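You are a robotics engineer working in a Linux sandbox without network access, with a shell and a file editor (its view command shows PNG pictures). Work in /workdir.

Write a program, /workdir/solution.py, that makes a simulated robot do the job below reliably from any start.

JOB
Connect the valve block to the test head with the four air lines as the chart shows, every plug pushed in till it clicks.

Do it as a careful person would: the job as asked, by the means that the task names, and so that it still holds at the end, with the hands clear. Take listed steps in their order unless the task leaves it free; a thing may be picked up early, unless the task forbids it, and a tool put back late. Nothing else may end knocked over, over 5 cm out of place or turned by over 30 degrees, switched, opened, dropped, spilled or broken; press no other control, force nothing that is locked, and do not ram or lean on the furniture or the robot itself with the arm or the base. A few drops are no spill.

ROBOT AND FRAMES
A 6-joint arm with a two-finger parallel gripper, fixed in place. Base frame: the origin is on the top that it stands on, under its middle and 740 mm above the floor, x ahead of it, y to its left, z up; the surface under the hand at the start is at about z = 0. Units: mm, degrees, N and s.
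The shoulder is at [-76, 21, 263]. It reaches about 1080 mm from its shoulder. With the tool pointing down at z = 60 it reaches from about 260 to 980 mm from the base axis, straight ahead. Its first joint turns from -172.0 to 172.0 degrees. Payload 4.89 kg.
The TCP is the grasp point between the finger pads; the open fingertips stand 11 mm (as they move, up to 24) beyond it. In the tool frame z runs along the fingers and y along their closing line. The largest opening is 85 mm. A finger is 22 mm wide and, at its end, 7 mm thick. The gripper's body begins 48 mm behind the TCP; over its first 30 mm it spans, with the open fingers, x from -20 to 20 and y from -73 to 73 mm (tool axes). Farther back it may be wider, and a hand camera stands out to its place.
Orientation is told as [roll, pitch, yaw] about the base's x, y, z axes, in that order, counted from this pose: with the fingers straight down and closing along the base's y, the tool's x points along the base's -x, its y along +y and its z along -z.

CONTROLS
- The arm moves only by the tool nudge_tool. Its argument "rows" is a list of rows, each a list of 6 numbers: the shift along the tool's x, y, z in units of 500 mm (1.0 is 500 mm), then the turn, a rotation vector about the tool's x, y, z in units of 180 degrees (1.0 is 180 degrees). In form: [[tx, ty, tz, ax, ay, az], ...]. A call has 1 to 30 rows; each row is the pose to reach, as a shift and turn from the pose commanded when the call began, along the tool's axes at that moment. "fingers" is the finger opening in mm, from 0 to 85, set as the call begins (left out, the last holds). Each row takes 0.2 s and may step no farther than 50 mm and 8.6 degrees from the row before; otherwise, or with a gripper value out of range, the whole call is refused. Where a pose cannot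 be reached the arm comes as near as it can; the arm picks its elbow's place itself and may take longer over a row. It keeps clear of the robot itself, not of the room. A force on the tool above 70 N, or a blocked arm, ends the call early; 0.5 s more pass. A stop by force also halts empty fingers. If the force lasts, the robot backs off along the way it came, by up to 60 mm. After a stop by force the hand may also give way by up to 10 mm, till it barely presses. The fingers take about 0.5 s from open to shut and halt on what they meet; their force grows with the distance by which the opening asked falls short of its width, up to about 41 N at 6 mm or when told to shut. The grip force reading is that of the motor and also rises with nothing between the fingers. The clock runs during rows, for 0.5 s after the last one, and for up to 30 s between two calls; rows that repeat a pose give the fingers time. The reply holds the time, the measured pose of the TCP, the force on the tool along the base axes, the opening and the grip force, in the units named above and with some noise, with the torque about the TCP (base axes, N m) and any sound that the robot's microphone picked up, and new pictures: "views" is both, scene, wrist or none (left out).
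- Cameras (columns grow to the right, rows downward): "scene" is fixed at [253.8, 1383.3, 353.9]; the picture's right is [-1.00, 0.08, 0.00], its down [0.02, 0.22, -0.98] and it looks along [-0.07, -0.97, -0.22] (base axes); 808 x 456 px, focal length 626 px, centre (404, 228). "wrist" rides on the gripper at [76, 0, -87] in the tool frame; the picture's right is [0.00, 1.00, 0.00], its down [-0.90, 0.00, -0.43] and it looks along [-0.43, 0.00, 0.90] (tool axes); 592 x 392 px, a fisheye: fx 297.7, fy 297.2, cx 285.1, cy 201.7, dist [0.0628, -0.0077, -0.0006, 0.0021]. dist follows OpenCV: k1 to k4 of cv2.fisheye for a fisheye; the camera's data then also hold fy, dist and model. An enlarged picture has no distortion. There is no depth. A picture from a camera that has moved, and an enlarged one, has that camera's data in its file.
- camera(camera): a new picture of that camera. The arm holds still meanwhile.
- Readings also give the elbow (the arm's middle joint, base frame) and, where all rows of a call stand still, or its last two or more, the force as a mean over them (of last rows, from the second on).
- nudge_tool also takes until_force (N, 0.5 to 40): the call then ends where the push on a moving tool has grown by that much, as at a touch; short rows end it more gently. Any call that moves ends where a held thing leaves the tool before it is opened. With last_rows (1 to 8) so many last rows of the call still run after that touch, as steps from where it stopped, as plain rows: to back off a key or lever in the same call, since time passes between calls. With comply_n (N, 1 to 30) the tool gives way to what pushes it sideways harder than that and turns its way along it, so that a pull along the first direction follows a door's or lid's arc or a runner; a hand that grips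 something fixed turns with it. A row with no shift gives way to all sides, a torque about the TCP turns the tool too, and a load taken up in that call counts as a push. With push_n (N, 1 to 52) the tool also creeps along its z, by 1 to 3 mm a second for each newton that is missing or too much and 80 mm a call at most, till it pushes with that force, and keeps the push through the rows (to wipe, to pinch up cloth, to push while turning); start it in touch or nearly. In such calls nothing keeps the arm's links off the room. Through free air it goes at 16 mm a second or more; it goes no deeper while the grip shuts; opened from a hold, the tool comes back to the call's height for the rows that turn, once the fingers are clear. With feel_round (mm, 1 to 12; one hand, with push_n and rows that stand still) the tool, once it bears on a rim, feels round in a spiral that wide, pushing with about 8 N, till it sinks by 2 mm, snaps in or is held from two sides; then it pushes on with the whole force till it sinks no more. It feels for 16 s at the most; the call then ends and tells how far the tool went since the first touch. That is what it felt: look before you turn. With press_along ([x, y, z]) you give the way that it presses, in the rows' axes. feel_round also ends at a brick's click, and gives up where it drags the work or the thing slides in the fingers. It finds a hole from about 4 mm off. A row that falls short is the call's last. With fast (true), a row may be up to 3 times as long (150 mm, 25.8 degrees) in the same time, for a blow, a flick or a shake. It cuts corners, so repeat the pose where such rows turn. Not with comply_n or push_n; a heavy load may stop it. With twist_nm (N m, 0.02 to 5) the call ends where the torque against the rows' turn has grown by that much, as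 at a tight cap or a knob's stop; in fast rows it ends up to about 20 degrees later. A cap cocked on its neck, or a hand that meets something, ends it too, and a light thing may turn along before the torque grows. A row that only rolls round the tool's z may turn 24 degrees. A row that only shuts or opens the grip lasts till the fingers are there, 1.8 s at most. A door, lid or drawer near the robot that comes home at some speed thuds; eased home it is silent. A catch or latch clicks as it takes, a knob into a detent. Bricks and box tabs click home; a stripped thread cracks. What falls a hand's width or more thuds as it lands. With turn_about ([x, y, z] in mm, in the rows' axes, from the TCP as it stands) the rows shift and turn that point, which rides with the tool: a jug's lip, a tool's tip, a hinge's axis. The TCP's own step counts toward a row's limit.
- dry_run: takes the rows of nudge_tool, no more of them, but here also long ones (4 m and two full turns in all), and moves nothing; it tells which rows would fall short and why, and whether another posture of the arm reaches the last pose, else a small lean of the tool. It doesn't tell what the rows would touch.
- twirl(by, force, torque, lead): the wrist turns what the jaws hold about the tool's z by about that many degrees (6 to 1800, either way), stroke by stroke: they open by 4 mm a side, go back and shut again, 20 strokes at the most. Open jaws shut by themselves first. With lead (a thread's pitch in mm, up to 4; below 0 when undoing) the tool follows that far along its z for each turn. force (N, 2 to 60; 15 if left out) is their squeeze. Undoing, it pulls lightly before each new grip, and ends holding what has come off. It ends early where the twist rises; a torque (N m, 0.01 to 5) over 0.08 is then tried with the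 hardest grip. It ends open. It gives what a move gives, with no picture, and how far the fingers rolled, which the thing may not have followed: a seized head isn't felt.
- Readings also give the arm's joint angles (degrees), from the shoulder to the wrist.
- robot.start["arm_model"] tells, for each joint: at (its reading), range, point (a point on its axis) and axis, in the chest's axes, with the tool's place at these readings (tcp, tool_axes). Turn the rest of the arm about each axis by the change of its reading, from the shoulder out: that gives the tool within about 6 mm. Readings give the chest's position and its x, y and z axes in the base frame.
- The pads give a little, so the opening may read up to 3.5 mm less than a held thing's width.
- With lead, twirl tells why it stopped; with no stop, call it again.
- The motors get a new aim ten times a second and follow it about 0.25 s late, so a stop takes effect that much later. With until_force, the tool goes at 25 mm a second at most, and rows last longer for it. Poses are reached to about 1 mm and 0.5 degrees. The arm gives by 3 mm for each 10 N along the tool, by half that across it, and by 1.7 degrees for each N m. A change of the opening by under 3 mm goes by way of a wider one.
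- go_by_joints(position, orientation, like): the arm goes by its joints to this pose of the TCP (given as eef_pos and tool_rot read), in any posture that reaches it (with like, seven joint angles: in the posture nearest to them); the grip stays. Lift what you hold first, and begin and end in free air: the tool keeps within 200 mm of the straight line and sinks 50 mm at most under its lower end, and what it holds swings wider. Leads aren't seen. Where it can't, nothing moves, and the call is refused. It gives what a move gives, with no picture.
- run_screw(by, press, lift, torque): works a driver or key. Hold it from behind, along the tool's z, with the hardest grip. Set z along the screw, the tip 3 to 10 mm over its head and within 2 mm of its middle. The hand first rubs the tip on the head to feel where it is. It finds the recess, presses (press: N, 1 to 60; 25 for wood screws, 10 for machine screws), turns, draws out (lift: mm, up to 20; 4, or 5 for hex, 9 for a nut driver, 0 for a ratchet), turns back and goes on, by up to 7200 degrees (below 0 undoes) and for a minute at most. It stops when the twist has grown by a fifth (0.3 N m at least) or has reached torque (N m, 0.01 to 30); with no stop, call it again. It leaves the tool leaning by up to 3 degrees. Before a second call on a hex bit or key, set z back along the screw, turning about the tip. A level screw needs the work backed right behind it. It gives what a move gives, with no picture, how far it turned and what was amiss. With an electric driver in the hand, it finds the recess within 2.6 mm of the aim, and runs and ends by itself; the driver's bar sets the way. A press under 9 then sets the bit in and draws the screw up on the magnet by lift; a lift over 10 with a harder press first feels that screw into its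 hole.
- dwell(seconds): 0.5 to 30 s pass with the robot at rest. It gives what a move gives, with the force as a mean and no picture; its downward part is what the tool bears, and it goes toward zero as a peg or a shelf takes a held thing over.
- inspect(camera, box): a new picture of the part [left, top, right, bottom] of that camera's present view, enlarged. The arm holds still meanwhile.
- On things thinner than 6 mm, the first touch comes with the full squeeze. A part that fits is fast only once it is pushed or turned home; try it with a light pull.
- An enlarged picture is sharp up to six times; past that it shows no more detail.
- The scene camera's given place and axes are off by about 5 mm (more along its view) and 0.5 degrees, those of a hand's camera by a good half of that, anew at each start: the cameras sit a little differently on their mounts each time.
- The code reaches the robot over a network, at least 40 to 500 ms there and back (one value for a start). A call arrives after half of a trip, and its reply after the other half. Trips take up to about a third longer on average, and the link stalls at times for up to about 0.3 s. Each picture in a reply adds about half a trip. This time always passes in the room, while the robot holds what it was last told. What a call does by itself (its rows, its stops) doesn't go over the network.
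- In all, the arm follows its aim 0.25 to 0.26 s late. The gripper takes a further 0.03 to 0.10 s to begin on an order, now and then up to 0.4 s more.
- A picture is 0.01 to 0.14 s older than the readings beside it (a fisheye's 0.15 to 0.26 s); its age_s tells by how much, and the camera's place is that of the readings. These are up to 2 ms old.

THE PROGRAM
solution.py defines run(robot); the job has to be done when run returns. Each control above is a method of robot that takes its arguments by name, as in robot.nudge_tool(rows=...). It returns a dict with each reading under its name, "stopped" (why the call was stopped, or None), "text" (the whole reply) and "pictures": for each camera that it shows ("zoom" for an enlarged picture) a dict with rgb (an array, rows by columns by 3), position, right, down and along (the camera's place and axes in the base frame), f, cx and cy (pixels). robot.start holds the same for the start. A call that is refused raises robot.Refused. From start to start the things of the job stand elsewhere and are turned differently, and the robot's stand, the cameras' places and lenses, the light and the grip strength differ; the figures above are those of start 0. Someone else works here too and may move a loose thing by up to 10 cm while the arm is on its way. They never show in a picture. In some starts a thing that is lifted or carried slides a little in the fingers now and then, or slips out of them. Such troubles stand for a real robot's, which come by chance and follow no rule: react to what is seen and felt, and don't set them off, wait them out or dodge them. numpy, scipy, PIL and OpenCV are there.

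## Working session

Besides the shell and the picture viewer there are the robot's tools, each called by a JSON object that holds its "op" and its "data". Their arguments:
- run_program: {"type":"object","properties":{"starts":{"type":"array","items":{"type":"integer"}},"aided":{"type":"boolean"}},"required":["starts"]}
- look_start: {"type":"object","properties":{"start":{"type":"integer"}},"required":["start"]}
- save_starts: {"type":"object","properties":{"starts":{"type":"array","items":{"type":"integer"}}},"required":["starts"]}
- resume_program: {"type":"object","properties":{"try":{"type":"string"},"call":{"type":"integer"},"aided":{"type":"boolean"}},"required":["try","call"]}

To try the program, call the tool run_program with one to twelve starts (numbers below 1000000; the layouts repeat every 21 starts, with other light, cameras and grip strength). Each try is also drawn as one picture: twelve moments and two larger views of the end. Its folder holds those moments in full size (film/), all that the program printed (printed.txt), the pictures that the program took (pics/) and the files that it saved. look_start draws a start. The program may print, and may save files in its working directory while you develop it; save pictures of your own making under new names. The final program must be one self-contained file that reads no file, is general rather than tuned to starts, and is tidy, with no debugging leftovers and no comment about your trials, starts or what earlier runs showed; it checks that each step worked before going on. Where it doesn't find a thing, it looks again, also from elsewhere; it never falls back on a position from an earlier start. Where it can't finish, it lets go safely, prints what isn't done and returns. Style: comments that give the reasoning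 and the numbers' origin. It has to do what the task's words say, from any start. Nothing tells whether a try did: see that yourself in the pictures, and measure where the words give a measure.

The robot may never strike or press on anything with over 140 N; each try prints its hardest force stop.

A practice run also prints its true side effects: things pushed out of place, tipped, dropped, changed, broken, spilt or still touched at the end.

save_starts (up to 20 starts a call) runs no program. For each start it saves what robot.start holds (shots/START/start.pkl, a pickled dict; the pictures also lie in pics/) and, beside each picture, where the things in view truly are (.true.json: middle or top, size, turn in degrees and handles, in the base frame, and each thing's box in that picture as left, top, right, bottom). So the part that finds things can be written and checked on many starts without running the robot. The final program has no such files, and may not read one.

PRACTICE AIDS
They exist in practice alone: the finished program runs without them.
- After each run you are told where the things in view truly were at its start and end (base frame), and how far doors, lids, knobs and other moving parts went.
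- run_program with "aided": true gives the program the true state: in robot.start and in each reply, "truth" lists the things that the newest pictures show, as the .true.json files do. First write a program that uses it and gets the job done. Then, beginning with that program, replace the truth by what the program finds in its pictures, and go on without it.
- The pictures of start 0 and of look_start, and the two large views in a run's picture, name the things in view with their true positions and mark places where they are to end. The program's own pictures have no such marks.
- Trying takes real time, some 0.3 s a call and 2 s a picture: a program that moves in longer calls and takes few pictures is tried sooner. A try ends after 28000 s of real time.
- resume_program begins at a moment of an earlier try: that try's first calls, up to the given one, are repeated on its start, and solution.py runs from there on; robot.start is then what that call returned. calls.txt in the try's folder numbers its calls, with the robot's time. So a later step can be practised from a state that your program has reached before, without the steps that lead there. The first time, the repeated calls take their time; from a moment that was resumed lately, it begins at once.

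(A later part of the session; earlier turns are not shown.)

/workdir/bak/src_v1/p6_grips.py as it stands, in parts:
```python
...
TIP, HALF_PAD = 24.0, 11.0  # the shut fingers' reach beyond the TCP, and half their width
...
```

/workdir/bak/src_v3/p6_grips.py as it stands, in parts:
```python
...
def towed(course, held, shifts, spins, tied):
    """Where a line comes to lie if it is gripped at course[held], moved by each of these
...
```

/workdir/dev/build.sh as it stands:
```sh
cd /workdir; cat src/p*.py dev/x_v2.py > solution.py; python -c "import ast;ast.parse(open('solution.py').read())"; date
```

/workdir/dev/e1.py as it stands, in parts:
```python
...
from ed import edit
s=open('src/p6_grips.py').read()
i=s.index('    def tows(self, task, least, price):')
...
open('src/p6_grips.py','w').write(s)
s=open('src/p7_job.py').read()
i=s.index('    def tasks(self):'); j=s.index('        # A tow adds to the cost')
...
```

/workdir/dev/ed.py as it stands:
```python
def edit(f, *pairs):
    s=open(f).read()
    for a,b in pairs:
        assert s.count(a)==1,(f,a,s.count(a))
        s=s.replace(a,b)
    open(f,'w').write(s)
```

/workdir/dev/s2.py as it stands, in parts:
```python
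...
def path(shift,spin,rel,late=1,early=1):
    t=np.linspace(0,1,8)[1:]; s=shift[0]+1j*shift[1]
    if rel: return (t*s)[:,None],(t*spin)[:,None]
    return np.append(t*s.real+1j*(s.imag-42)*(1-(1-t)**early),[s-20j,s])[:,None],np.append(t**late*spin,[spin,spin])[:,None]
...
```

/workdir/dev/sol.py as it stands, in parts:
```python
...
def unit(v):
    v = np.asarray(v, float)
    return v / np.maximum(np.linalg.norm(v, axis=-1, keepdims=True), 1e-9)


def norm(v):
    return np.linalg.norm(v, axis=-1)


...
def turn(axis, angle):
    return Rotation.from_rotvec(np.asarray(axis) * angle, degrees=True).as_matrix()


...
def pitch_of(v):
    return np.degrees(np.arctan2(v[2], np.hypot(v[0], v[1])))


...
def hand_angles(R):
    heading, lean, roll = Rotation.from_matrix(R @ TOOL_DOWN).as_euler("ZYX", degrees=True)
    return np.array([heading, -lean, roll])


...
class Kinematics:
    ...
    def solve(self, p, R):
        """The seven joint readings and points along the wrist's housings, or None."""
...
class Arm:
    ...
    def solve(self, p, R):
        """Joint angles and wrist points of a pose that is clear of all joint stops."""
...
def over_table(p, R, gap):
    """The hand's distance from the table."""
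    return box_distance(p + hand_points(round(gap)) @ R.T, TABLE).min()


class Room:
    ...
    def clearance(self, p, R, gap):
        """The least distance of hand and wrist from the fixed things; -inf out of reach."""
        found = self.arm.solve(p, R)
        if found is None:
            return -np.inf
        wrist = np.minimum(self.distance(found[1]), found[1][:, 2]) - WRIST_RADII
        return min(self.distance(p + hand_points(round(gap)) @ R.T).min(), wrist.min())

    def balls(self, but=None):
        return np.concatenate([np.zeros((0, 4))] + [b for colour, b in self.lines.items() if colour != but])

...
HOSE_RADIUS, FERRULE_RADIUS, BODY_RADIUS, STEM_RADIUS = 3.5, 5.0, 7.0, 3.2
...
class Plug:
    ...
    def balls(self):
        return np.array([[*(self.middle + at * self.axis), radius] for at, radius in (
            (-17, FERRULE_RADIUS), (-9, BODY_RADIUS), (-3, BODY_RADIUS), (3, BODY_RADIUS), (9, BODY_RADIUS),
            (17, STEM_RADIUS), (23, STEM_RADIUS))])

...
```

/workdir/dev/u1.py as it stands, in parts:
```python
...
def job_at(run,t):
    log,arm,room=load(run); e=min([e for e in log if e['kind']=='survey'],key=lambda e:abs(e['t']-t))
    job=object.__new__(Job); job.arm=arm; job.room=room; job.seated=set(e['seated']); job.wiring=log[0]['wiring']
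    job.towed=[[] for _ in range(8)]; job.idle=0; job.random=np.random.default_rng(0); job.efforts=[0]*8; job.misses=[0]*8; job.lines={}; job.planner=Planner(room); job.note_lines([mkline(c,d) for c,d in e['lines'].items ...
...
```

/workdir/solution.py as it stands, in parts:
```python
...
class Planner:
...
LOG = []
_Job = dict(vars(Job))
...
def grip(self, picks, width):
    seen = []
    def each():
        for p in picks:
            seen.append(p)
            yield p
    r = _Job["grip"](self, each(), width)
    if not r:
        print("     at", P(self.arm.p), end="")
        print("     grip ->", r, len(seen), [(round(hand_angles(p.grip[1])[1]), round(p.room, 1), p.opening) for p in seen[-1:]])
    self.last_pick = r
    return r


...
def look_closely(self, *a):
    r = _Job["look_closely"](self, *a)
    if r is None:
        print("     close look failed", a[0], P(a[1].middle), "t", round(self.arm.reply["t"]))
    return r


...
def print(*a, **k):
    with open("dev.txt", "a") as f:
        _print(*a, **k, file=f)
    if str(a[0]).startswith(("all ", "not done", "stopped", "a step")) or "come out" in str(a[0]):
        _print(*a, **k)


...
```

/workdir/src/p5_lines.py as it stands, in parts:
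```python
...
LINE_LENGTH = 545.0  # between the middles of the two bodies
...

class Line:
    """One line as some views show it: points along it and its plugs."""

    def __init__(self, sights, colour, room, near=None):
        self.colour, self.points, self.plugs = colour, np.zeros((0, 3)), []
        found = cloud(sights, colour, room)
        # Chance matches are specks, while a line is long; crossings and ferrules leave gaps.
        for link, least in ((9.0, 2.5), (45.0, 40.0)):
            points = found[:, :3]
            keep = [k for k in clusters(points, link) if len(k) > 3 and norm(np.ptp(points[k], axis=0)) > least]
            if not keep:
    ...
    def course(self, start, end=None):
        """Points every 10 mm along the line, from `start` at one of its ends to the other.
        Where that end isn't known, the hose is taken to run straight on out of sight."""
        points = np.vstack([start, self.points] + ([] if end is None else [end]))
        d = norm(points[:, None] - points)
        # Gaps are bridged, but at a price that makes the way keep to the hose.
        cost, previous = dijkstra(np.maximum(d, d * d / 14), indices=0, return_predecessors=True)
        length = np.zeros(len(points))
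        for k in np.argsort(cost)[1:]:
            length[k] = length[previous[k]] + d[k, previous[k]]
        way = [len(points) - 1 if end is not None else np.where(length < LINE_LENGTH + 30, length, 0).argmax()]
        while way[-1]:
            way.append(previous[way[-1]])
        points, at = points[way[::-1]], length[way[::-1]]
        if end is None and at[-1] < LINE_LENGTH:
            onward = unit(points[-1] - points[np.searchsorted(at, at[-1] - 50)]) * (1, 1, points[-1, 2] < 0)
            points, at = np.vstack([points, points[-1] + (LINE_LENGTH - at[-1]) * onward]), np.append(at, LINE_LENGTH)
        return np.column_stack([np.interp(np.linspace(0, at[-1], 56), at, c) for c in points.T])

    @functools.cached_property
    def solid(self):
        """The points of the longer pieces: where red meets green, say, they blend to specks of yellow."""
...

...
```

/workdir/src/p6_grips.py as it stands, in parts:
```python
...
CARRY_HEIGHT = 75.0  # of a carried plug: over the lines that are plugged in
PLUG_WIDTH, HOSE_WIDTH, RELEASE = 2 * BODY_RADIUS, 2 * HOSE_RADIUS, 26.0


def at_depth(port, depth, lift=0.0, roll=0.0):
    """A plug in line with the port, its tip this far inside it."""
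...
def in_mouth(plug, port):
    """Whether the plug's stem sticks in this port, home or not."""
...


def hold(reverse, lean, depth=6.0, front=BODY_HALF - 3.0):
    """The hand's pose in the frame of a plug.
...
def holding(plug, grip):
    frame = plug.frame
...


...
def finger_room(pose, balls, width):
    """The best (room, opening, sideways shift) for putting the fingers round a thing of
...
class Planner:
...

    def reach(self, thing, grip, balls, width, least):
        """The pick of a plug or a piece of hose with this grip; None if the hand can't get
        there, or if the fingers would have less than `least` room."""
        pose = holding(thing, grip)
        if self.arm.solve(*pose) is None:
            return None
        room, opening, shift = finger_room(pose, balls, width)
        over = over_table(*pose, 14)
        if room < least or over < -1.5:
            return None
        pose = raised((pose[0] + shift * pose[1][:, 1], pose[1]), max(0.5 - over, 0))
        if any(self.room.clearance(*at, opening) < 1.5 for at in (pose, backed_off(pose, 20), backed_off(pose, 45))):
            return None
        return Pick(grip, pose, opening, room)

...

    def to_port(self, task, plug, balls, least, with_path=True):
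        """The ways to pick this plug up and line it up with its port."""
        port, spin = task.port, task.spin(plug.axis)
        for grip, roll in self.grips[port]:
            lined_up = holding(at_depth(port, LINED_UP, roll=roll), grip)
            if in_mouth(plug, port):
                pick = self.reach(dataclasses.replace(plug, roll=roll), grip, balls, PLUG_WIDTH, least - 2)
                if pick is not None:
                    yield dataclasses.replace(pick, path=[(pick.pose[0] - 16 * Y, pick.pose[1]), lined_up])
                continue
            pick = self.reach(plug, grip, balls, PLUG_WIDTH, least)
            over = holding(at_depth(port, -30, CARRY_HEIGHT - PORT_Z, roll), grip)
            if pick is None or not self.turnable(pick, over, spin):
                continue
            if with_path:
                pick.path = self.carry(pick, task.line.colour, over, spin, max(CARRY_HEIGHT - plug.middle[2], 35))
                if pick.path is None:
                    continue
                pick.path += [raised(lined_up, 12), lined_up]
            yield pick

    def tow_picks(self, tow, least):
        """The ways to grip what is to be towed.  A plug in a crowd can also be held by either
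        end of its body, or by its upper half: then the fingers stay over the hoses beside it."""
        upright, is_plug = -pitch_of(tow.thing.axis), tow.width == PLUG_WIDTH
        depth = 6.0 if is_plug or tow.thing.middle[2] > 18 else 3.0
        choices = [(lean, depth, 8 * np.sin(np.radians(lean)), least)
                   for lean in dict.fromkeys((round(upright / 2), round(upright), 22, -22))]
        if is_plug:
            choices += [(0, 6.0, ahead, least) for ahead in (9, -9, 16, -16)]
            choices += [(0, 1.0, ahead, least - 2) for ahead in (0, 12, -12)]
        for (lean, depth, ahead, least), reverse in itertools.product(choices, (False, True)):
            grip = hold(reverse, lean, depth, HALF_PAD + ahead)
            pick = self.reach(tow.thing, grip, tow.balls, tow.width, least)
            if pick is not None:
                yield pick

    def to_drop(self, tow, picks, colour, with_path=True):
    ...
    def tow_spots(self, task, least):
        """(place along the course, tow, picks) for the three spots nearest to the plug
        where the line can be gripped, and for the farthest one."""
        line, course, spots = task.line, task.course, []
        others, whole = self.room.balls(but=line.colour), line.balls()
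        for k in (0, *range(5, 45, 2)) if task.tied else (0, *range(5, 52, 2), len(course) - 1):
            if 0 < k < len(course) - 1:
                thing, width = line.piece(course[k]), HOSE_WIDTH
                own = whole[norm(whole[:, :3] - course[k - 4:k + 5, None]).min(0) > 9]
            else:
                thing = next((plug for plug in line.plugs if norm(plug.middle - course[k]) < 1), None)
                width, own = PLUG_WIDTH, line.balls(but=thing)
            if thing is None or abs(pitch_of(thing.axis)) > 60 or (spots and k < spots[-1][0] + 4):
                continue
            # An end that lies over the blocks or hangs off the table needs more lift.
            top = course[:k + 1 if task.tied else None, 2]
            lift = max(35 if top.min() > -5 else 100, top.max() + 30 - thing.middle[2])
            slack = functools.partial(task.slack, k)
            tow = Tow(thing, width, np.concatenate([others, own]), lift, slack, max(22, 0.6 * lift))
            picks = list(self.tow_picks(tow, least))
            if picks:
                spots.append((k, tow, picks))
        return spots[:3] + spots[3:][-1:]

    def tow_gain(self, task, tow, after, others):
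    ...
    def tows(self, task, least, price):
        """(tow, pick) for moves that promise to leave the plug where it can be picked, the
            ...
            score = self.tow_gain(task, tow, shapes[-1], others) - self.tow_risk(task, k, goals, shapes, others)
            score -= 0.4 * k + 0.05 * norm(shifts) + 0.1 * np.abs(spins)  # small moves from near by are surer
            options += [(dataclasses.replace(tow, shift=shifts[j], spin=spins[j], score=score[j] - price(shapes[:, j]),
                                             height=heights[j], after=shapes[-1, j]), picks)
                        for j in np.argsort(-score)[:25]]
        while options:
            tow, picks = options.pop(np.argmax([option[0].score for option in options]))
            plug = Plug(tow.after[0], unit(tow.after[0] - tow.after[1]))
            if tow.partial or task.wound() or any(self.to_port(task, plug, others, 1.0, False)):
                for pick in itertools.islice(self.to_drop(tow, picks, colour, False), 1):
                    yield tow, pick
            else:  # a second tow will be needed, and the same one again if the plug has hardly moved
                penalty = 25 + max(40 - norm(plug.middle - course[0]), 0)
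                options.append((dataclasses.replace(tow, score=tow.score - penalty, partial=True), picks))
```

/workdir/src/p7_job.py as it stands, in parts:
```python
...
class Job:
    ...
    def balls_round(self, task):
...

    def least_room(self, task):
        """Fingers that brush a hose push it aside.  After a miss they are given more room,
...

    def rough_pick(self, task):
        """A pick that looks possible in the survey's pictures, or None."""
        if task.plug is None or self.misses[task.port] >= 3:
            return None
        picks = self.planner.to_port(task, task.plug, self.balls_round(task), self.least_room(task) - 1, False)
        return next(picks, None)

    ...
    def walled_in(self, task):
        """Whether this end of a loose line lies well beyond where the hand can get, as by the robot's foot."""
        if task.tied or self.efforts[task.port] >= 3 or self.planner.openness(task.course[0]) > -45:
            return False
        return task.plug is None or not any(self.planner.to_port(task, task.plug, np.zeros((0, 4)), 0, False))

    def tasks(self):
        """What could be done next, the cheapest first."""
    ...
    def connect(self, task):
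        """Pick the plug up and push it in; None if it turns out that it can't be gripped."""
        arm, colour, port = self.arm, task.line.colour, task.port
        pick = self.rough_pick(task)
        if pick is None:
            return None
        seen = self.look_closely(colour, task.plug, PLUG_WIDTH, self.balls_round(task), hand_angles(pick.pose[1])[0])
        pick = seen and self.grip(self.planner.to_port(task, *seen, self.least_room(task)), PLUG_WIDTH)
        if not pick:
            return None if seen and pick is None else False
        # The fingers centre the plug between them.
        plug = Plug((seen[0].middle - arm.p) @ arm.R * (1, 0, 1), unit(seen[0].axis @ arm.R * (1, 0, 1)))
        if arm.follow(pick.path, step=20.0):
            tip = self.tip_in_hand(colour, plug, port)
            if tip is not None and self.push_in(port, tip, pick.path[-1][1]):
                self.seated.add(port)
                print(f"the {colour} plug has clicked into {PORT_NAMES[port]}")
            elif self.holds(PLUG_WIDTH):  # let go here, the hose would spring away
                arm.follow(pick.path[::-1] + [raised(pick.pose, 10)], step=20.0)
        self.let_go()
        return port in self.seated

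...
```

View /workdir/dev/a.png

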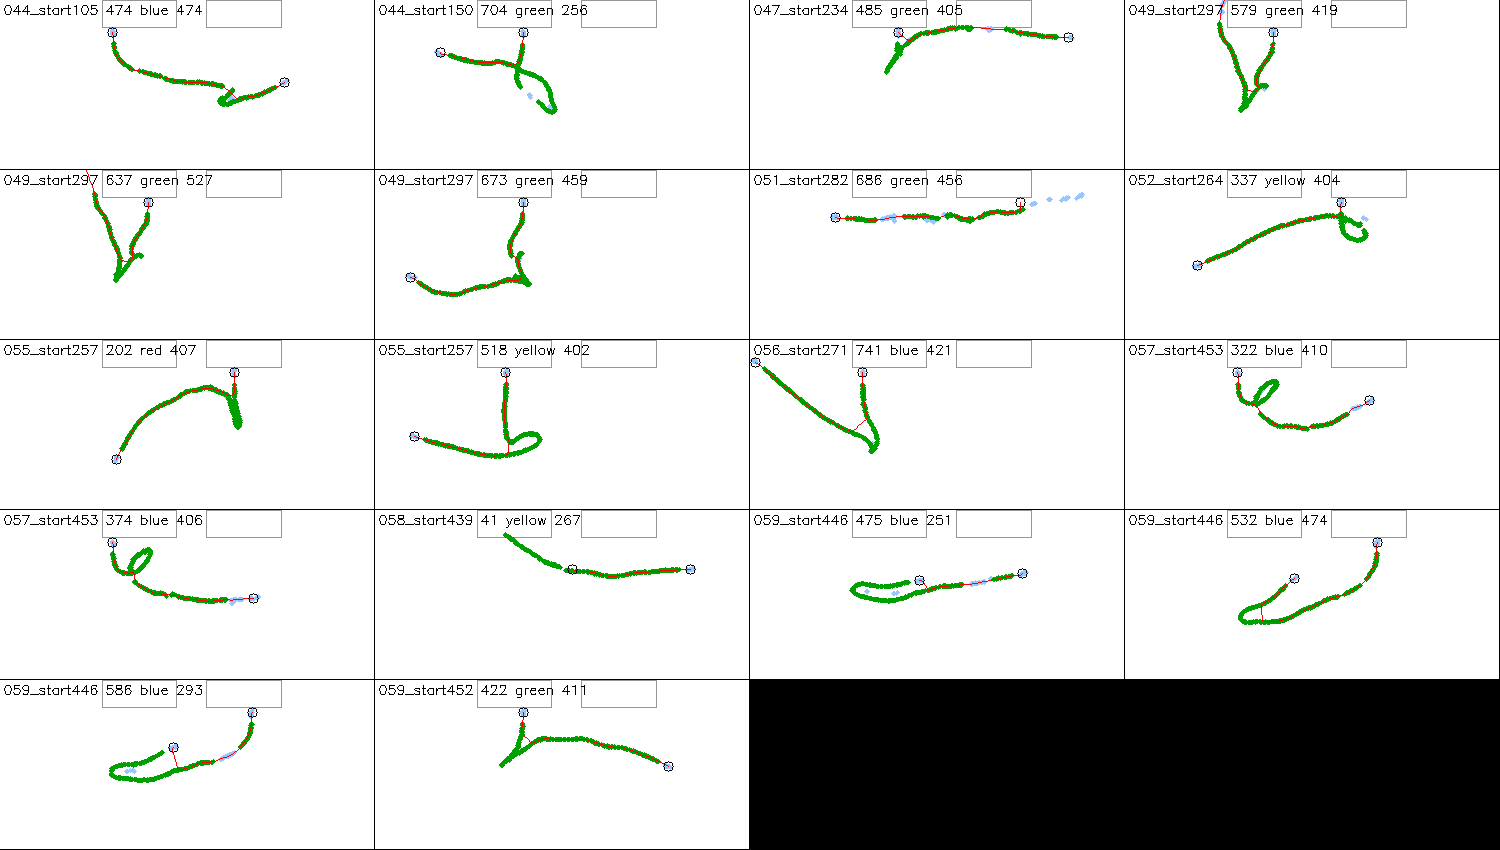

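```bash
cd /workdir && export OMP_NUM_THREADS=1 && cat > /tmp/e.py <<'E'
import sys; sys.path.insert(0,'dev')
from ed import edit
edit('src/p5_lines.py',
('''class Line:
    """One line as some views show it: points along it and its plugs."""
''','''def along(way):
    """How far each point of a way is from its beginning."""
    return np.append(0, np.cumsum(norm(np.diff(way, axis=0))))


def evenly(way, count):
    at = along(way)
    return np.column_stack([np.interp(np.linspace(0, at[-1], count), at, c) for c in way.T])


def trace(points, start, end=None, avoid=None):
    """The way along these points of a hose from `start` to `end`, or else as far as a line
    is long.  Gaps are bridged, but at a price that makes the way keep to the hose.  It
    keeps off the way `avoid` where it can."""
    points = np.vstack([start, points] + ([] if end is None else [end]))
    d = norm(points[:, None] - points)
    used = 0 if avoid is None else cKDTree(avoid).query(points)[0] < 9
    cost, previous = dijkstra(np.maximum(d, d * d / 14) * (1 + 3 * used), indices=0, return_predecessors=True)
    length = np.zeros(len(points))
    for k in np.argsort(cost)[1:]:
        length[k] = length[previous[k]] + d[k, previous[k]]
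    way = [len(points) - 1 if end is not None else np.where(length < LINE_LENGTH + 30, length, 0).argmax()]
    while way[-1]:
        way.append(previous[way[-1]])
    return points[way[::-1]]


class Line:
    """One line as some views show it: points along it and its plugs."""
'''),
('''        points = np.vstack([start, self.points] + ([] if end is None else [end]))
        d = norm(points[:, None] - points)
        # Gaps are bridged, but at a price that makes the way keep to the hose.
        cost, previous = dijkstra(np.maximum(d, d * d / 14), indices=0, return_predecessors=True)
        length = np.zeros(len(points))
        for k in np.argsort(cost)[1:]:
            length[k] = length[previous[k]] + d[k, previous[k]]
        way = [len(points) - 1 if end is not None else np.where(length < LINE_LENGTH + 30, length, 0).argmax()]
        while way[-1]:
            way.append(previous[way[-1]])
        points, at = points[way[::-1]], length[way[::-1]]
        if end is None and at[-1] < LINE_LENGTH:
            onward = unit(points[-1] - points[np.searchsorted(at, at[-1] - 50)]) * (1, 1, points[-1, 2] < 0)
            points, at = np.vstack([points, points[-1] + (LINE_LENGTH - at[-1]) * onward]), np.append(at, LINE_LENGTH)
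        return np.column_stack([np.interp(np.linspace(0, at[-1], 56), at, c) for c in points.T])
''','''        way = trace(self.points, start, end)
        at = along(way)
        missing = LINE_LENGTH - at[-1]
        if end is None and missing > 0:
            onward = unit(way[-1] - way[np.searchsorted(at, at[-1] - 50)]) * (1, 1, way[-1, 2] < 0)
            way = np.vstack([way, way[-1] + missing * onward])
        elif missing > 50 and len(self.solid):
            # The way has cut across a loop.  Of the two ways round that, the smoother one is right.
            far, rounds = self.solid[cKDTree(way).query(self.solid)[0].argmax()], []
            for order in (1, -1):
                first, last = (start, end)[::order]
                out = trace(self.points, first, far)
                rounds.append(np.vstack([out, trace(self.points, far, last, avoid=out)[1:]])[::order])
            rounds = [other for other in rounds if along(other)[-1] < LINE_LENGTH + 50]
            way = min(rounds, key=lambda other: np.sum(np.diff(evenly(other, 28), 2, axis=0) ** 2), default=way)
        return evenly(way, 56)
'''))
E
python /tmp/e.py && python dev/y5.py
```

```text
(no output)
```

View /workdir/dev/a.png

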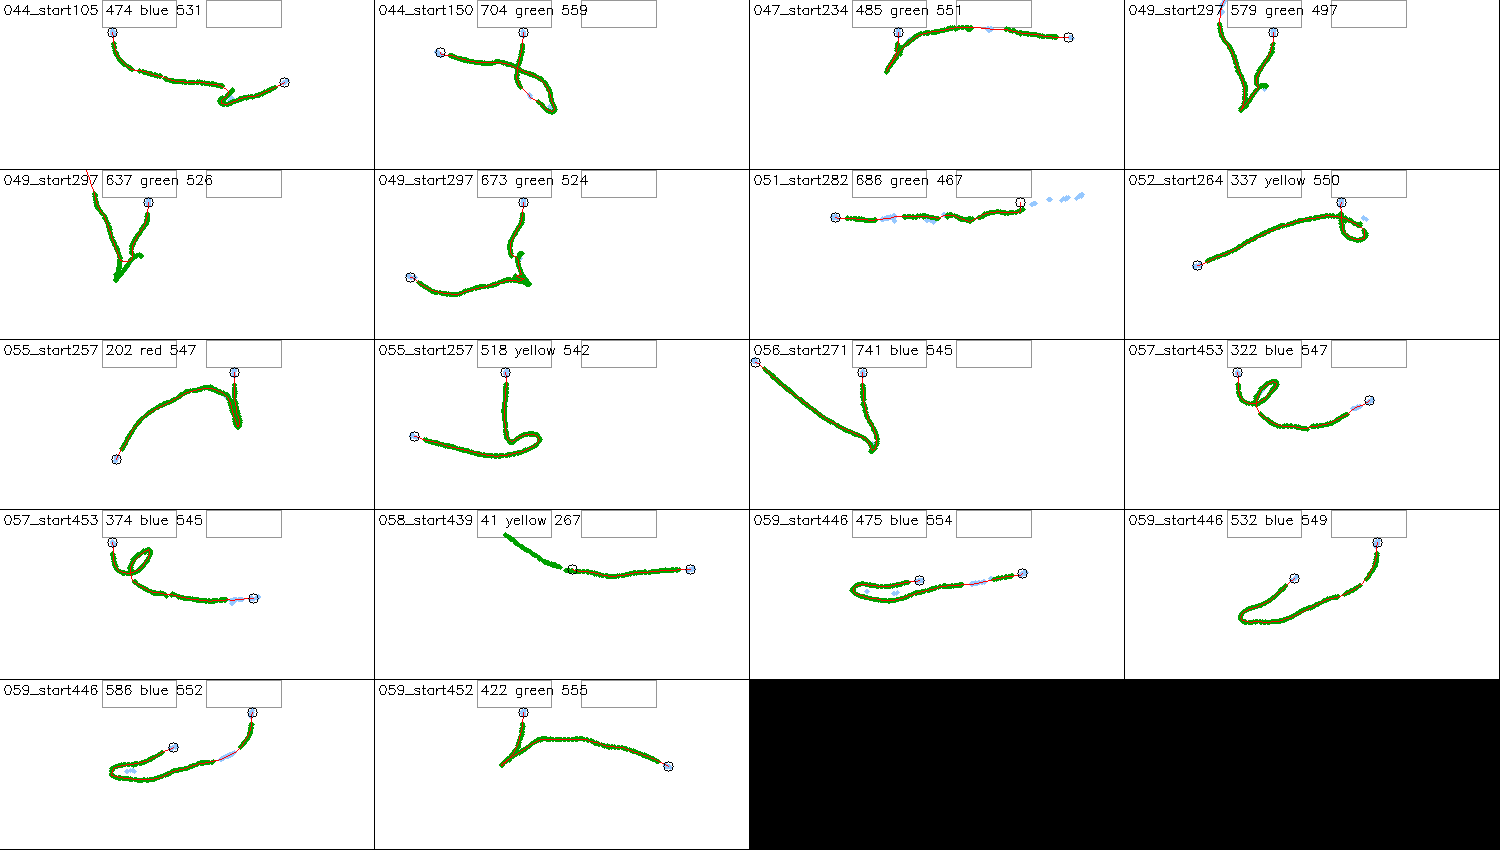

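```bash
cd /workdir && export OMP_NUM_THREADS=1 && cat > /tmp/e.py <<'E'
import sys; sys.path.insert(0,'dev')
from ed import edit
edit('src/p6_grips.py',
('''PLUG_WIDTH, HOSE_WIDTH, RELEASE = 2 * BODY_RADIUS, 2 * HOSE_RADIUS, 26.0
''','''PLUG_WIDTH, HOSE_WIDTH, RELEASE = 2 * BODY_RADIUS, 2 * HOSE_RADIUS, 26.0
# In a tight place the hand may come askew by so much; the fingers turn the thing as they shut.
SKEWS = (0, 15, -15, 30, -30)
'''),
('''    def reach(self, thing, grip, balls, width, least):
        """The pick of a plug or a piece of hose with this grip; None if the hand can't get
        there, or if the fingers would have less than `least` room."""
        pose = holding(thing, grip)
        if self.arm.solve(*pose) is None:
            return None
        room, opening, shift = finger_room(pose, balls, width)
        over = over_table(*pose, 14)
        if room < least or over < -1.5:
            return None
''','''    def reach(self, thing, grip, balls, width, least, skew=0):
        """The pick of a plug or a piece of hose with this grip; None if the hand can't get
        there, or if the fingers would have less than `least` room."""
        pose = holding(dataclasses.replace(thing, axis=turn(Z, skew) @ thing.axis), grip)
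        if self.room.clearance(*pose, width) < -1:
            return None
        # Leaning fingers cover up to 30 mm of the thing's length.
        room, opening, shift = finger_room(pose, balls, width + 30 * np.tan(np.radians(abs(skew))))
        over = min(over_table(*pose, gap) for gap in (14, opening))
        if room < least or over < -1.5:
            return None
'''),
('''    def to_port(self, task, plug, balls, least, with_path=True):
        """The ways to pick this plug up and line it up with its port."""
        port, spin = task.port, task.spin(plug.axis)
        for grip, roll in self.grips[port]:
''','''    def to_port(self, task, plug, balls, least, skews=(0,), with_path=False):
        """The ways to pick this plug up and line it up with its port."""
        port, spin = task.port, task.spin(plug.axis)
        for skew, (grip, roll) in itertools.product((0,) if in_mouth(plug, port) else skews, self.grips[port]):
'''),
('''            pick = self.reach(plug, grip, balls, PLUG_WIDTH, least)
''','''            pick = self.reach(plug, grip, balls, PLUG_WIDTH, least, skew)
'''),
('''        """The ways to grip what is to be towed.  A plug in a crowd can also be held by either
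        end of its body, or by its upper half: then the fingers stay over the hoses beside it."""
        upright, is_plug = -pitch_of(tow.thing.axis), tow.width == PLUG_WIDTH
        depth = 6.0 if is_plug or tow.thing.middle[2] > 18 else 3.0
        choices = [(lean, depth, 8 * np.sin(np.radians(lean)), least)
                   for lean in dict.fromkeys((round(upright / 2), round(upright), 22, -22))]
        if is_plug:
            choices += [(0, 6.0, ahead, least) for ahead in (9, -9, 16, -16)]
            choices += [(0, 1.0, ahead, least - 2) for ahead in (0, 12, -12)]
        for (lean, depth, ahead, least), reverse in itertools.product(choices, (False, True)):
            grip = hold(reverse, lean, depth, HALF_PAD + ahead)
            pick = self.reach(tow.thing, grip, tow.balls, tow.width, least)
            if pick is not None:
                yield pick
''','''        """The ways to grip what is to be towed, the surest first.  A plug in a crowd can also be
        held by either end of its body, or by its upper half: then the fingers stay over the
        hoses beside it.  That also lets the hand roll away from a block."""
        upright, is_plug = -pitch_of(tow.thing.axis), tow.width == PLUG_WIDTH
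        depth = 6.0 if is_plug or tow.thing.middle[2] > 18 else 3.0
        leans = [(lean, 8 * np.sin(np.radians(lean)))
                 for lean in dict.fromkeys((round(upright / 2), round(upright), 22, -22))]
        choices = [(*lean, depth, 0, 0) for lean in leans]
        choices += [(0, ahead, depth, 0, 0) for ahead in (9, -9, 16, -16) if is_plug]
        choices += [(*lean, depth, skew, 0) for skew in SKEWS[1:] for lean in leans]
        choices += [(0, ahead, 1.0, 0, 0) for ahead in (0, 12, -12) if is_plug]
        choices += [(*lean, 2.5, skew, roll) for skew in SKEWS[:3] for roll in (12, -12) for lean in leans if is_plug]
        for (lean, ahead, depth, skew, roll), reverse in itertools.product(choices, (False, True)):
            thing, grip = dataclasses.replace(tow.thing, roll=roll), hold(reverse, lean, depth, HALF_PAD + ahead)
            pick = self.reach(thing, grip, tow.balls, tow.width, least - 2 * (depth < 2), skew)
            if pick is not None:
                yield pick
'''),
('''        """(place along the course, tow, picks) for the three spots nearest to the plug
        where the line can be gripped, and for the farthest one."""
        line, course, spots = task.line, task.course, []
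        others, whole = self.room.balls(but=line.colour), line.balls()
        for k in (0, *range(5, 45, 2)) if task.tied else (0, *range(5, 52, 2), len(course) - 1):
''','''        """(place along the course, tow, picks) for the three spots nearest to the plug
        where the line can be gripped, and for the farthest one."""
        places = (0, *range(5, 45, 2)) if task.tied else (0, *range(5, 52, 2), len(task.course) - 1)
        near = list(itertools.islice(self.grippable(task, places, least), 3))
        beyond = [k for k in places[::-1] if len(near) == 3 and k >= near[-1][0] + 4]
        return near + list(itertools.islice(self.grippable(task, beyond, least), 1))

    def grippable(self, task, places, least):
        """The spots among these places along the course, at least 40 mm apart."""
        line, course, last = task.line, task.course, np.inf
        others, whole = self.room.balls(but=line.colour), line.balls()
        for k in places:
'''),
('''abs(pitch_of(thing.axis)) > 60 or (spots and k < spots[-1][0] + 4):''','''abs(pitch_of(thing.axis)) > 60 or abs(k - last) < 4:'''),
('''            picks = list(self.tow_picks(tow, least))
            if picks:
                spots.append((k, tow, picks))
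        return spots[:3] + spots[3:][-1:]
''','''            picks = list(itertools.islice(self.tow_picks(tow, least), 12))
            if picks:
                last = k
                yield k, tow, picks
'''),
('''any(self.to_port(task, plug, others, 1.0, False))''','''any(self.to_port(task, plug, others, 1.0))'''))
edit('src/p7_job.py',
('''self.balls_round(task), self.least_room(task) - 1, False)''','''self.balls_round(task), self.least_room(task) - 1, SKEWS)'''),
('''np.zeros((0, 4)), 0, False))''','''np.zeros((0, 4)), 0))'''),
('''self.planner.to_port(task, *seen, self.least_room(task)), PLUG_WIDTH)''','''self.planner.to_port(task, *seen, self.least_room(task), SKEWS, True), PLUG_WIDTH)'''))
E
python /tmp/e.py && cat > dev/y6.py <<'E'
from u1 import *
import time
np.set_printoptions(precision=0,suppress=True,linewidth=170)
for a in sys.argv[1:]:
    run,t=a.split(':'); job=job_at(run,float(t)); t0=time.time(); job.tasks(); print(a,'time',round(time.time()-t0,1))
    for c,T in sorted(job.dev_costs,key=lambda x:x[0]):
        pk=job.rough_pick(T)
        print('  ',T.line.colour,T.port,T.course[0],'cost',round(c),'pick',None if pk is None else (hand_angles(pk.pose[1]),round(pk.opening)))
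        if pk is None:
            print('      spots',[(k,len(p),hand_angles(p[0].pose[1]),round(p[0].opening)) for k,t,p in job.planner.tow_spots(T,0)])
            for tow,pick in itertools.islice(job.tows(T),1): print('      tow',tow.thing.middle,tow.shift,tow.spin,round(tow.score),tow.partial,tow.after[0])
E
python dev/y6.py 062_start3009:542 062_start3009:141 062_start3014:279 062_start3014:30
```

```text
062_start3009:542 time 0.6
   green 7 [453.  -6.   7.] cost 29 pick None
      spots [(25, 1, array([-170.,  -22.,    0.]), 27), (29, 4, array([-14.,  -0.,   0.]), 19), (49, 9, array([-178.,  -22.,    0.]), 19), (55, 12, array([-173.,   -0.,    0.]), 26)]
      tow [209. -39.   4.] [-23. -39.   0.] -60 22 False [ 429. -116.    7.]
   green 2 [-93. -64.   7.] cost 84 pick (array([-173.,   18.,    0.]), 26)
062_start3009:141 time 0.6
   red 5 [333. -44.   7.] cost -150 pick None
      spots [(0, 4, array([ 4., 21., 13.]), 26), (7, 1, array([-153.,  -22.,    0.]), 20), (11, 10, array([-165.,  -22.,    0.]), 19), (55, 12, array([-170.,   -0.,    0.]), 26)]
      tow [265. -54.   4.] [  8. -44.   0.] -60 21 False [ 327. -145.    7.]
   yellow 4 [ 343. -196.    8.] cost -52 pick (array([-178.,  -25.,    0.]), 26)
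   yellow 1 [-205. -225.    8.] cost 35 pick (array([-176.,   22.,    0.]), 26)
   blue 6 [355. -94.   7.] cost 136 pick (array([-177.,  -35.,   -0.]), 26)
   blue 0 [-168.   23.    7.] cost 165 pick (array([150.,  18.,   0.]), 26)
   red 3 [-209. -138.    7.] cost 647 pick (array([-170.,   18.,    0.]), 26)
   green 7 [453.  -6.   7.] cost 683 pick None
      spots [(25, 1, array([-172.,  -22.,    0.]), 27), (29, 4, array([-15.,  -0.,   0.]), 19), (43, 4, array([42., 22., -0.]), 27), (55, 12, array([-173.,   -0.,    0.]), 26)]
      tow [207. -39.   4.] [ -8. -44.   0.] -60 2 False [ 443. -111.    7.]
   green 2 [-92. -64.   7.] cost 734 pick (array([-173.,   18.,    0.]), 26)
062_start3014:279 time 0.1
   green 7 [399. -51.   7.] cost -2 pick (array([-155.,  -30.,    0.]), 43)
   green 2 [-147.   -4.    7.] cost 44 pick (array([ -4., -18.,  -0.]), 26)
062_start3014:30 time 0.1
   yellow 1 [ -45. -213.    7.] cost -83 pick (array([180.,  18.,   0.]), 22)
   yellow 4 [ 505. -214.    7.] cost 82 pick (array([-180.,  -22.,    0.]), 26)
   red 5 [ 396. -182.    7.] cost 182 pick (array([-179.,  -18.,    0.]), 26)
   blue 6 [378. -87.   7.] cost 207 pick (array([178., -30.,   0.]), 26)
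   blue 0 [-171.  -72.    7.] cost 218 pick (array([180.,  22.,   0.]), 26)
   red 3 [-153. -191.    7.] cost 367 pick (array([-179.,   22.,    0.]), 26)
   green 7 [400. -51.   7.] cost 458 pick (array([-155.,  -30.,    0.]), 36)
   green 2 [-147.   -4.    7.] cost 498 pick (array([ -4., -18.,   0.]), 26)
```

```bash
cd /workdir && python - <<'E'
import sys; sys.path.insert(0,'dev')
from ed import edit
edit('dev/x_v2.py',
('''    self.last_pick = r
    return r
''','''    if seen and getattr(seen[-1], "grip", None) is not None:
        skew, roll = ODD.get(id(seen[-1].pose[1]), (0, 0, 0))[:2]
        if skew or roll:
            print("     ODD grip skew", skew, "roll", roll, "w", width, "open", round(seen[-1].opening), "gap", self.arm.gap, "->", bool(r))
    self.last_pick = r
    return r


ODD = {}
_reach = Planner.reach


def reach(self, thing, grip, balls, width, least, skew=0):
    r = _reach(self, thing, grip, balls, width, least, skew)
    if r is not None:
        ODD[id(r.pose[1])] = (skew, thing.roll, r.pose[1])
    return r


Planner.reach = reach
'''),
('''    r = _Job["look_closely"](self, *a)
''','''    r = _Job["look_closely"](self, *a)
    if r is not None:
        LOG.append(dict(kind="close", t=self.arm.reply["t"], thing=(r[0].middle, r[0].axis), balls=r[1].astype(np.float32)))
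'''))
E
cat > dev/x_skew.py <<'E'

_to_port, _tow_picks = Planner.to_port, Planner.tow_picks


def to_port(self, task, plug, balls, least, skews=(0,), with_path=False):
    if with_path:
        skews = (30, -30, 15, -15, 0) if task.port % 2 else (-30, 30, -15, 15, 0)
    return _to_port(self, task, plug, balls, least, skews, with_path)


def tow_picks(self, tow, least):
    picks = list(_tow_picks(self, tow, least))
    return iter(sorted(picks, key=lambda p: (-abs(ODD[id(p.pose[1])][1]), -abs(ODD[id(p.pose[1])][0]))))


Planner.to_port, Planner.tow_picks = to_port, tow_picks
E
cat src/p*.py dev/x_v2.py dev/x_skew.py > solution.py; python -c "import ast;ast.parse(open('solution.py').read())"
```

```text
(no output)
```

{"op": "run_program", "data": {"starts": [3030,3035,3027,3024]}}

```text
start 3030: the program ran to its end; ended at 983 s after 495 calls; force stops 0; side effects: none; picture: runs/063_start3030/film.png
truly, at the start (base frame, mm): blue air line middle [352.0, -384.0, 36.0]; blue air plug middle [198.0, -572.0, 96.0], turned -66.0 degrees; blue air plug middle [401.0, -125.0, 7.0], turned 174.0 degrees; yellow air line middle [495.0, -506.0, 4.0]; yellow air plug middle [510.0, -782.0, 7.0], turned -169.0 degrees; yellow air plug middle [480.0, -229.0, 7.0], turned 1.0 degrees; green air line middle [320.0, -394.0, 4.0]; green air plug middle [349.0, -669.0, 7.0], turned -3.0 degrees; green air plug middle [290.0, -119.0, 7.0], turned 2.0 degrees; red air line middle [376.0, -513.0, 4.0]; red air plug middle [424.0, -785.0, 7.0], turned 4.0 degrees; red air plug middle [328.0, -240.0, 7.0], turned -168.0 degrees
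truly, at the end (base frame, mm): blue air line middle [419.0, -410.0, 23.0]; blue air plug middle [296.0, -575.0, 40.0], turned 96.0 degrees; blue air plug middle [295.0, -265.0, 40.0], turned -88.0 degrees; yellow air line middle [430.0, -419.0, 21.0]; yellow air plug middle [295.0, -535.0, 40.0], turned -97.0 degrees; yellow air plug middle [295.0, -344.0, 40.0], turned -88.0 degrees; green air line middle [426.0, -370.0, 21.0]; green air plug middle [295.0, -495.0, 40.0], turned 90.0 degrees; green air plug middle [295.0, -225.0, 40.0], turned 88.0 degrees; red air line middle [436.0, -384.0, 26.0]; red air plug middle [295.0, -455.0, 40.0], turned 86.0 degrees; red air plug middle [295.0, -305.0, 40.0], turned 91.0 degrees
all four lines are connected as the chart shows

start 3035: the program ran to its end; ended at 394 s after 263 calls; force stops 0; side effects: none; picture: runs/063_start3035/film.png
truly, at the start (base frame, mm): blue air line middle [472.0, 314.0, 4.0]; blue air plug middle [748.0, 307.0, 7.0], turned 85.0 degrees; blue air plug middle [195.0, 322.0, 7.0], turned 87.0 degrees; yellow air line middle [345.0, 448.0, 4.0]; yellow air plug middle [622.0, 448.0, 7.0], turned -82.0 degrees; yellow air plug middle [69.0, 449.0, 7.0], turned 88.0 degrees; green air line middle [449.0, 262.0, 4.0]; green air plug middle [724.0, 239.0, 7.0], turned 77.0 degrees; green air plug middle [173.0, 287.0, 7.0], turned 82.0 degrees; red air line middle [454.0, 421.0, 4.0]; red air plug middle [730.0, 426.0, 7.0], turned 88.0 degrees; red air plug middle [177.0, 417.0, 7.0], turned -88.0 degrees
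truly, at the end (base frame, mm): blue air line middle [414.0, 370.0, 18.0]; blue air plug middle [575.0, 246.0, 40.0], turned -178.0 degrees; blue air plug middle [265.0, 247.0, 40.0], turned 174.0 degrees; yellow air line middle [408.0, 377.0, 22.0]; yellow air plug middle [535.0, 246.0, 40.0], turned -9.0 degrees; yellow air plug middle [345.0, 246.0, 40.0], turned 4.0 degrees; green air line middle [363.0, 377.0, 20.0]; green air plug middle [495.0, 246.0, 40.0], turned 177.0 degrees; green air plug middle [226.0, 246.0, 40.0], turned 178.0 degrees; red air line middle [366.0, 386.0, 24.0]; red air plug middle [455.0, 246.0, 40.0], turned 0.0 degrees; red air plug middle [305.0, 246.0, 40.0], turned 1.0 degrees
all four lines are connected as the chart shows

start 3027: the program ran to its end; ended at 486 s after 307 calls; force stops 0; side effects: none; picture: runs/063_start3027/film.png
truly, at the start (base frame, mm): blue air line middle [444.0, -397.0, 4.0]; blue air plug middle [676.0, -548.0, 7.0], turned -128.0 degrees; blue air plug middle [215.0, -242.0, 7.0], turned -117.0 degrees; yellow air line middle [370.0, -245.0, 4.0]; yellow air plug middle [565.0, -441.0, 7.0], turned -127.0 degrees; yellow air plug middle [174.0, -49.0, 7.0], turned 43.0 degrees; green air line middle [284.0, -422.0, 4.0]; green air plug middle [488.0, -608.0, 7.0], turned 39.0 degrees; green air plug middle [80.0, -235.0, 7.0], turned 44.0 degrees; red air line middle [376.0, -356.0, 5.0]; red air plug middle [567.0, -556.0, 7.0], turned 44.0 degrees; red air plug middle [196.0, -145.0, 7.0], turned -142.0 degrees
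truly, at the end (base frame, mm): blue air line middle [378.0, -351.0, 18.0]; blue air plug middle [404.0, -550.0, 40.0], turned -46.0 degrees; blue air plug middle [185.0, -332.0, 40.0], turned -44.0 degrees; yellow air line middle [376.0, -340.0, 22.0]; yellow air plug middle [375.0, -523.0, 40.0], turned 136.0 degrees; yellow air plug middle [241.0, -388.0, 40.0], turned -40.0 degrees; green air line middle [346.0, -307.0, 19.0]; green air plug middle [347.0, -494.0, 40.0], turned 132.0 degrees; green air plug middle [157.0, -304.0, 40.0], turned 89.0 degrees; red air line middle [357.0, -305.0, 23.0]; red air plug middle [319.0, -466.0, 40.0], turned 138.0 degrees; red air plug middle [213.0, -360.0, 40.0], turned -46.0 degrees
all four lines are connected as the chart shows

start 3024: the program ran to its end; ended at 879 s after 557 calls; force stops 0; side effects: none; picture: runs/063_start3024/film.png
truly, at the start (base frame, mm): blue air line middle [126.0, 400.0, 5.0]; blue air plug middle [255.0, 645.0, 7.0], turned -26.0 degrees; blue air plug middle [-25.0, 169.0, 7.0], turned 141.0 degrees; yellow air line middle [90.0, 532.0, 4.0]; yellow air plug middle [292.0, 720.0, 7.0], turned -39.0 degrees; yellow air plug middle [-113.0, 344.0, 7.0], turned 131.0 degrees; green air line middle [178.0, 479.0, 9.0]; green air plug middle [337.0, 705.0, 8.0], turned -33.0 degrees; green air plug middle [-9.0, 277.0, 7.0], turned 134.0 degrees; red air line middle [186.0, 495.0, 5.0]; red air plug middle [432.0, 621.0, 7.0], turned 114.0 degrees; red air plug middle [-47.0, 347.0, 7.0], turned -53.0 degrees; air line chart middle [590.0, 486.0, 133.0], turned -108.0 degrees
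truly, at the end (base frame, mm): blue air line middle [68.0, 451.0, 21.0]; blue air plug middle [268.0, 474.0, 40.0], turned -135.0 degrees; blue air plug middle [49.0, 255.0, 40.0], turned -136.0 degrees; yellow air line middle [65.0, 462.0, 21.0]; yellow air plug middle [239.0, 447.0, 39.0], turned 0.0 degrees; yellow air plug middle [106.0, 311.0, 40.0], turned 51.0 degrees; green air line middle [14.0, 399.0, 26.0]; green air plug middle [211.0, 417.0, 40.0], turned 48.0 degrees; green air plug middle [21.0, 227.0, 40.0], turned 44.0 degrees; red air line middle [49.0, 447.0, 21.0]; red air plug middle [184.0, 390.0, 40.0], turned 39.0 degrees; red air plug middle [77.0, 283.0, 40.0], turned 46.0 degrees
all four lines are connected as the chart shows
```

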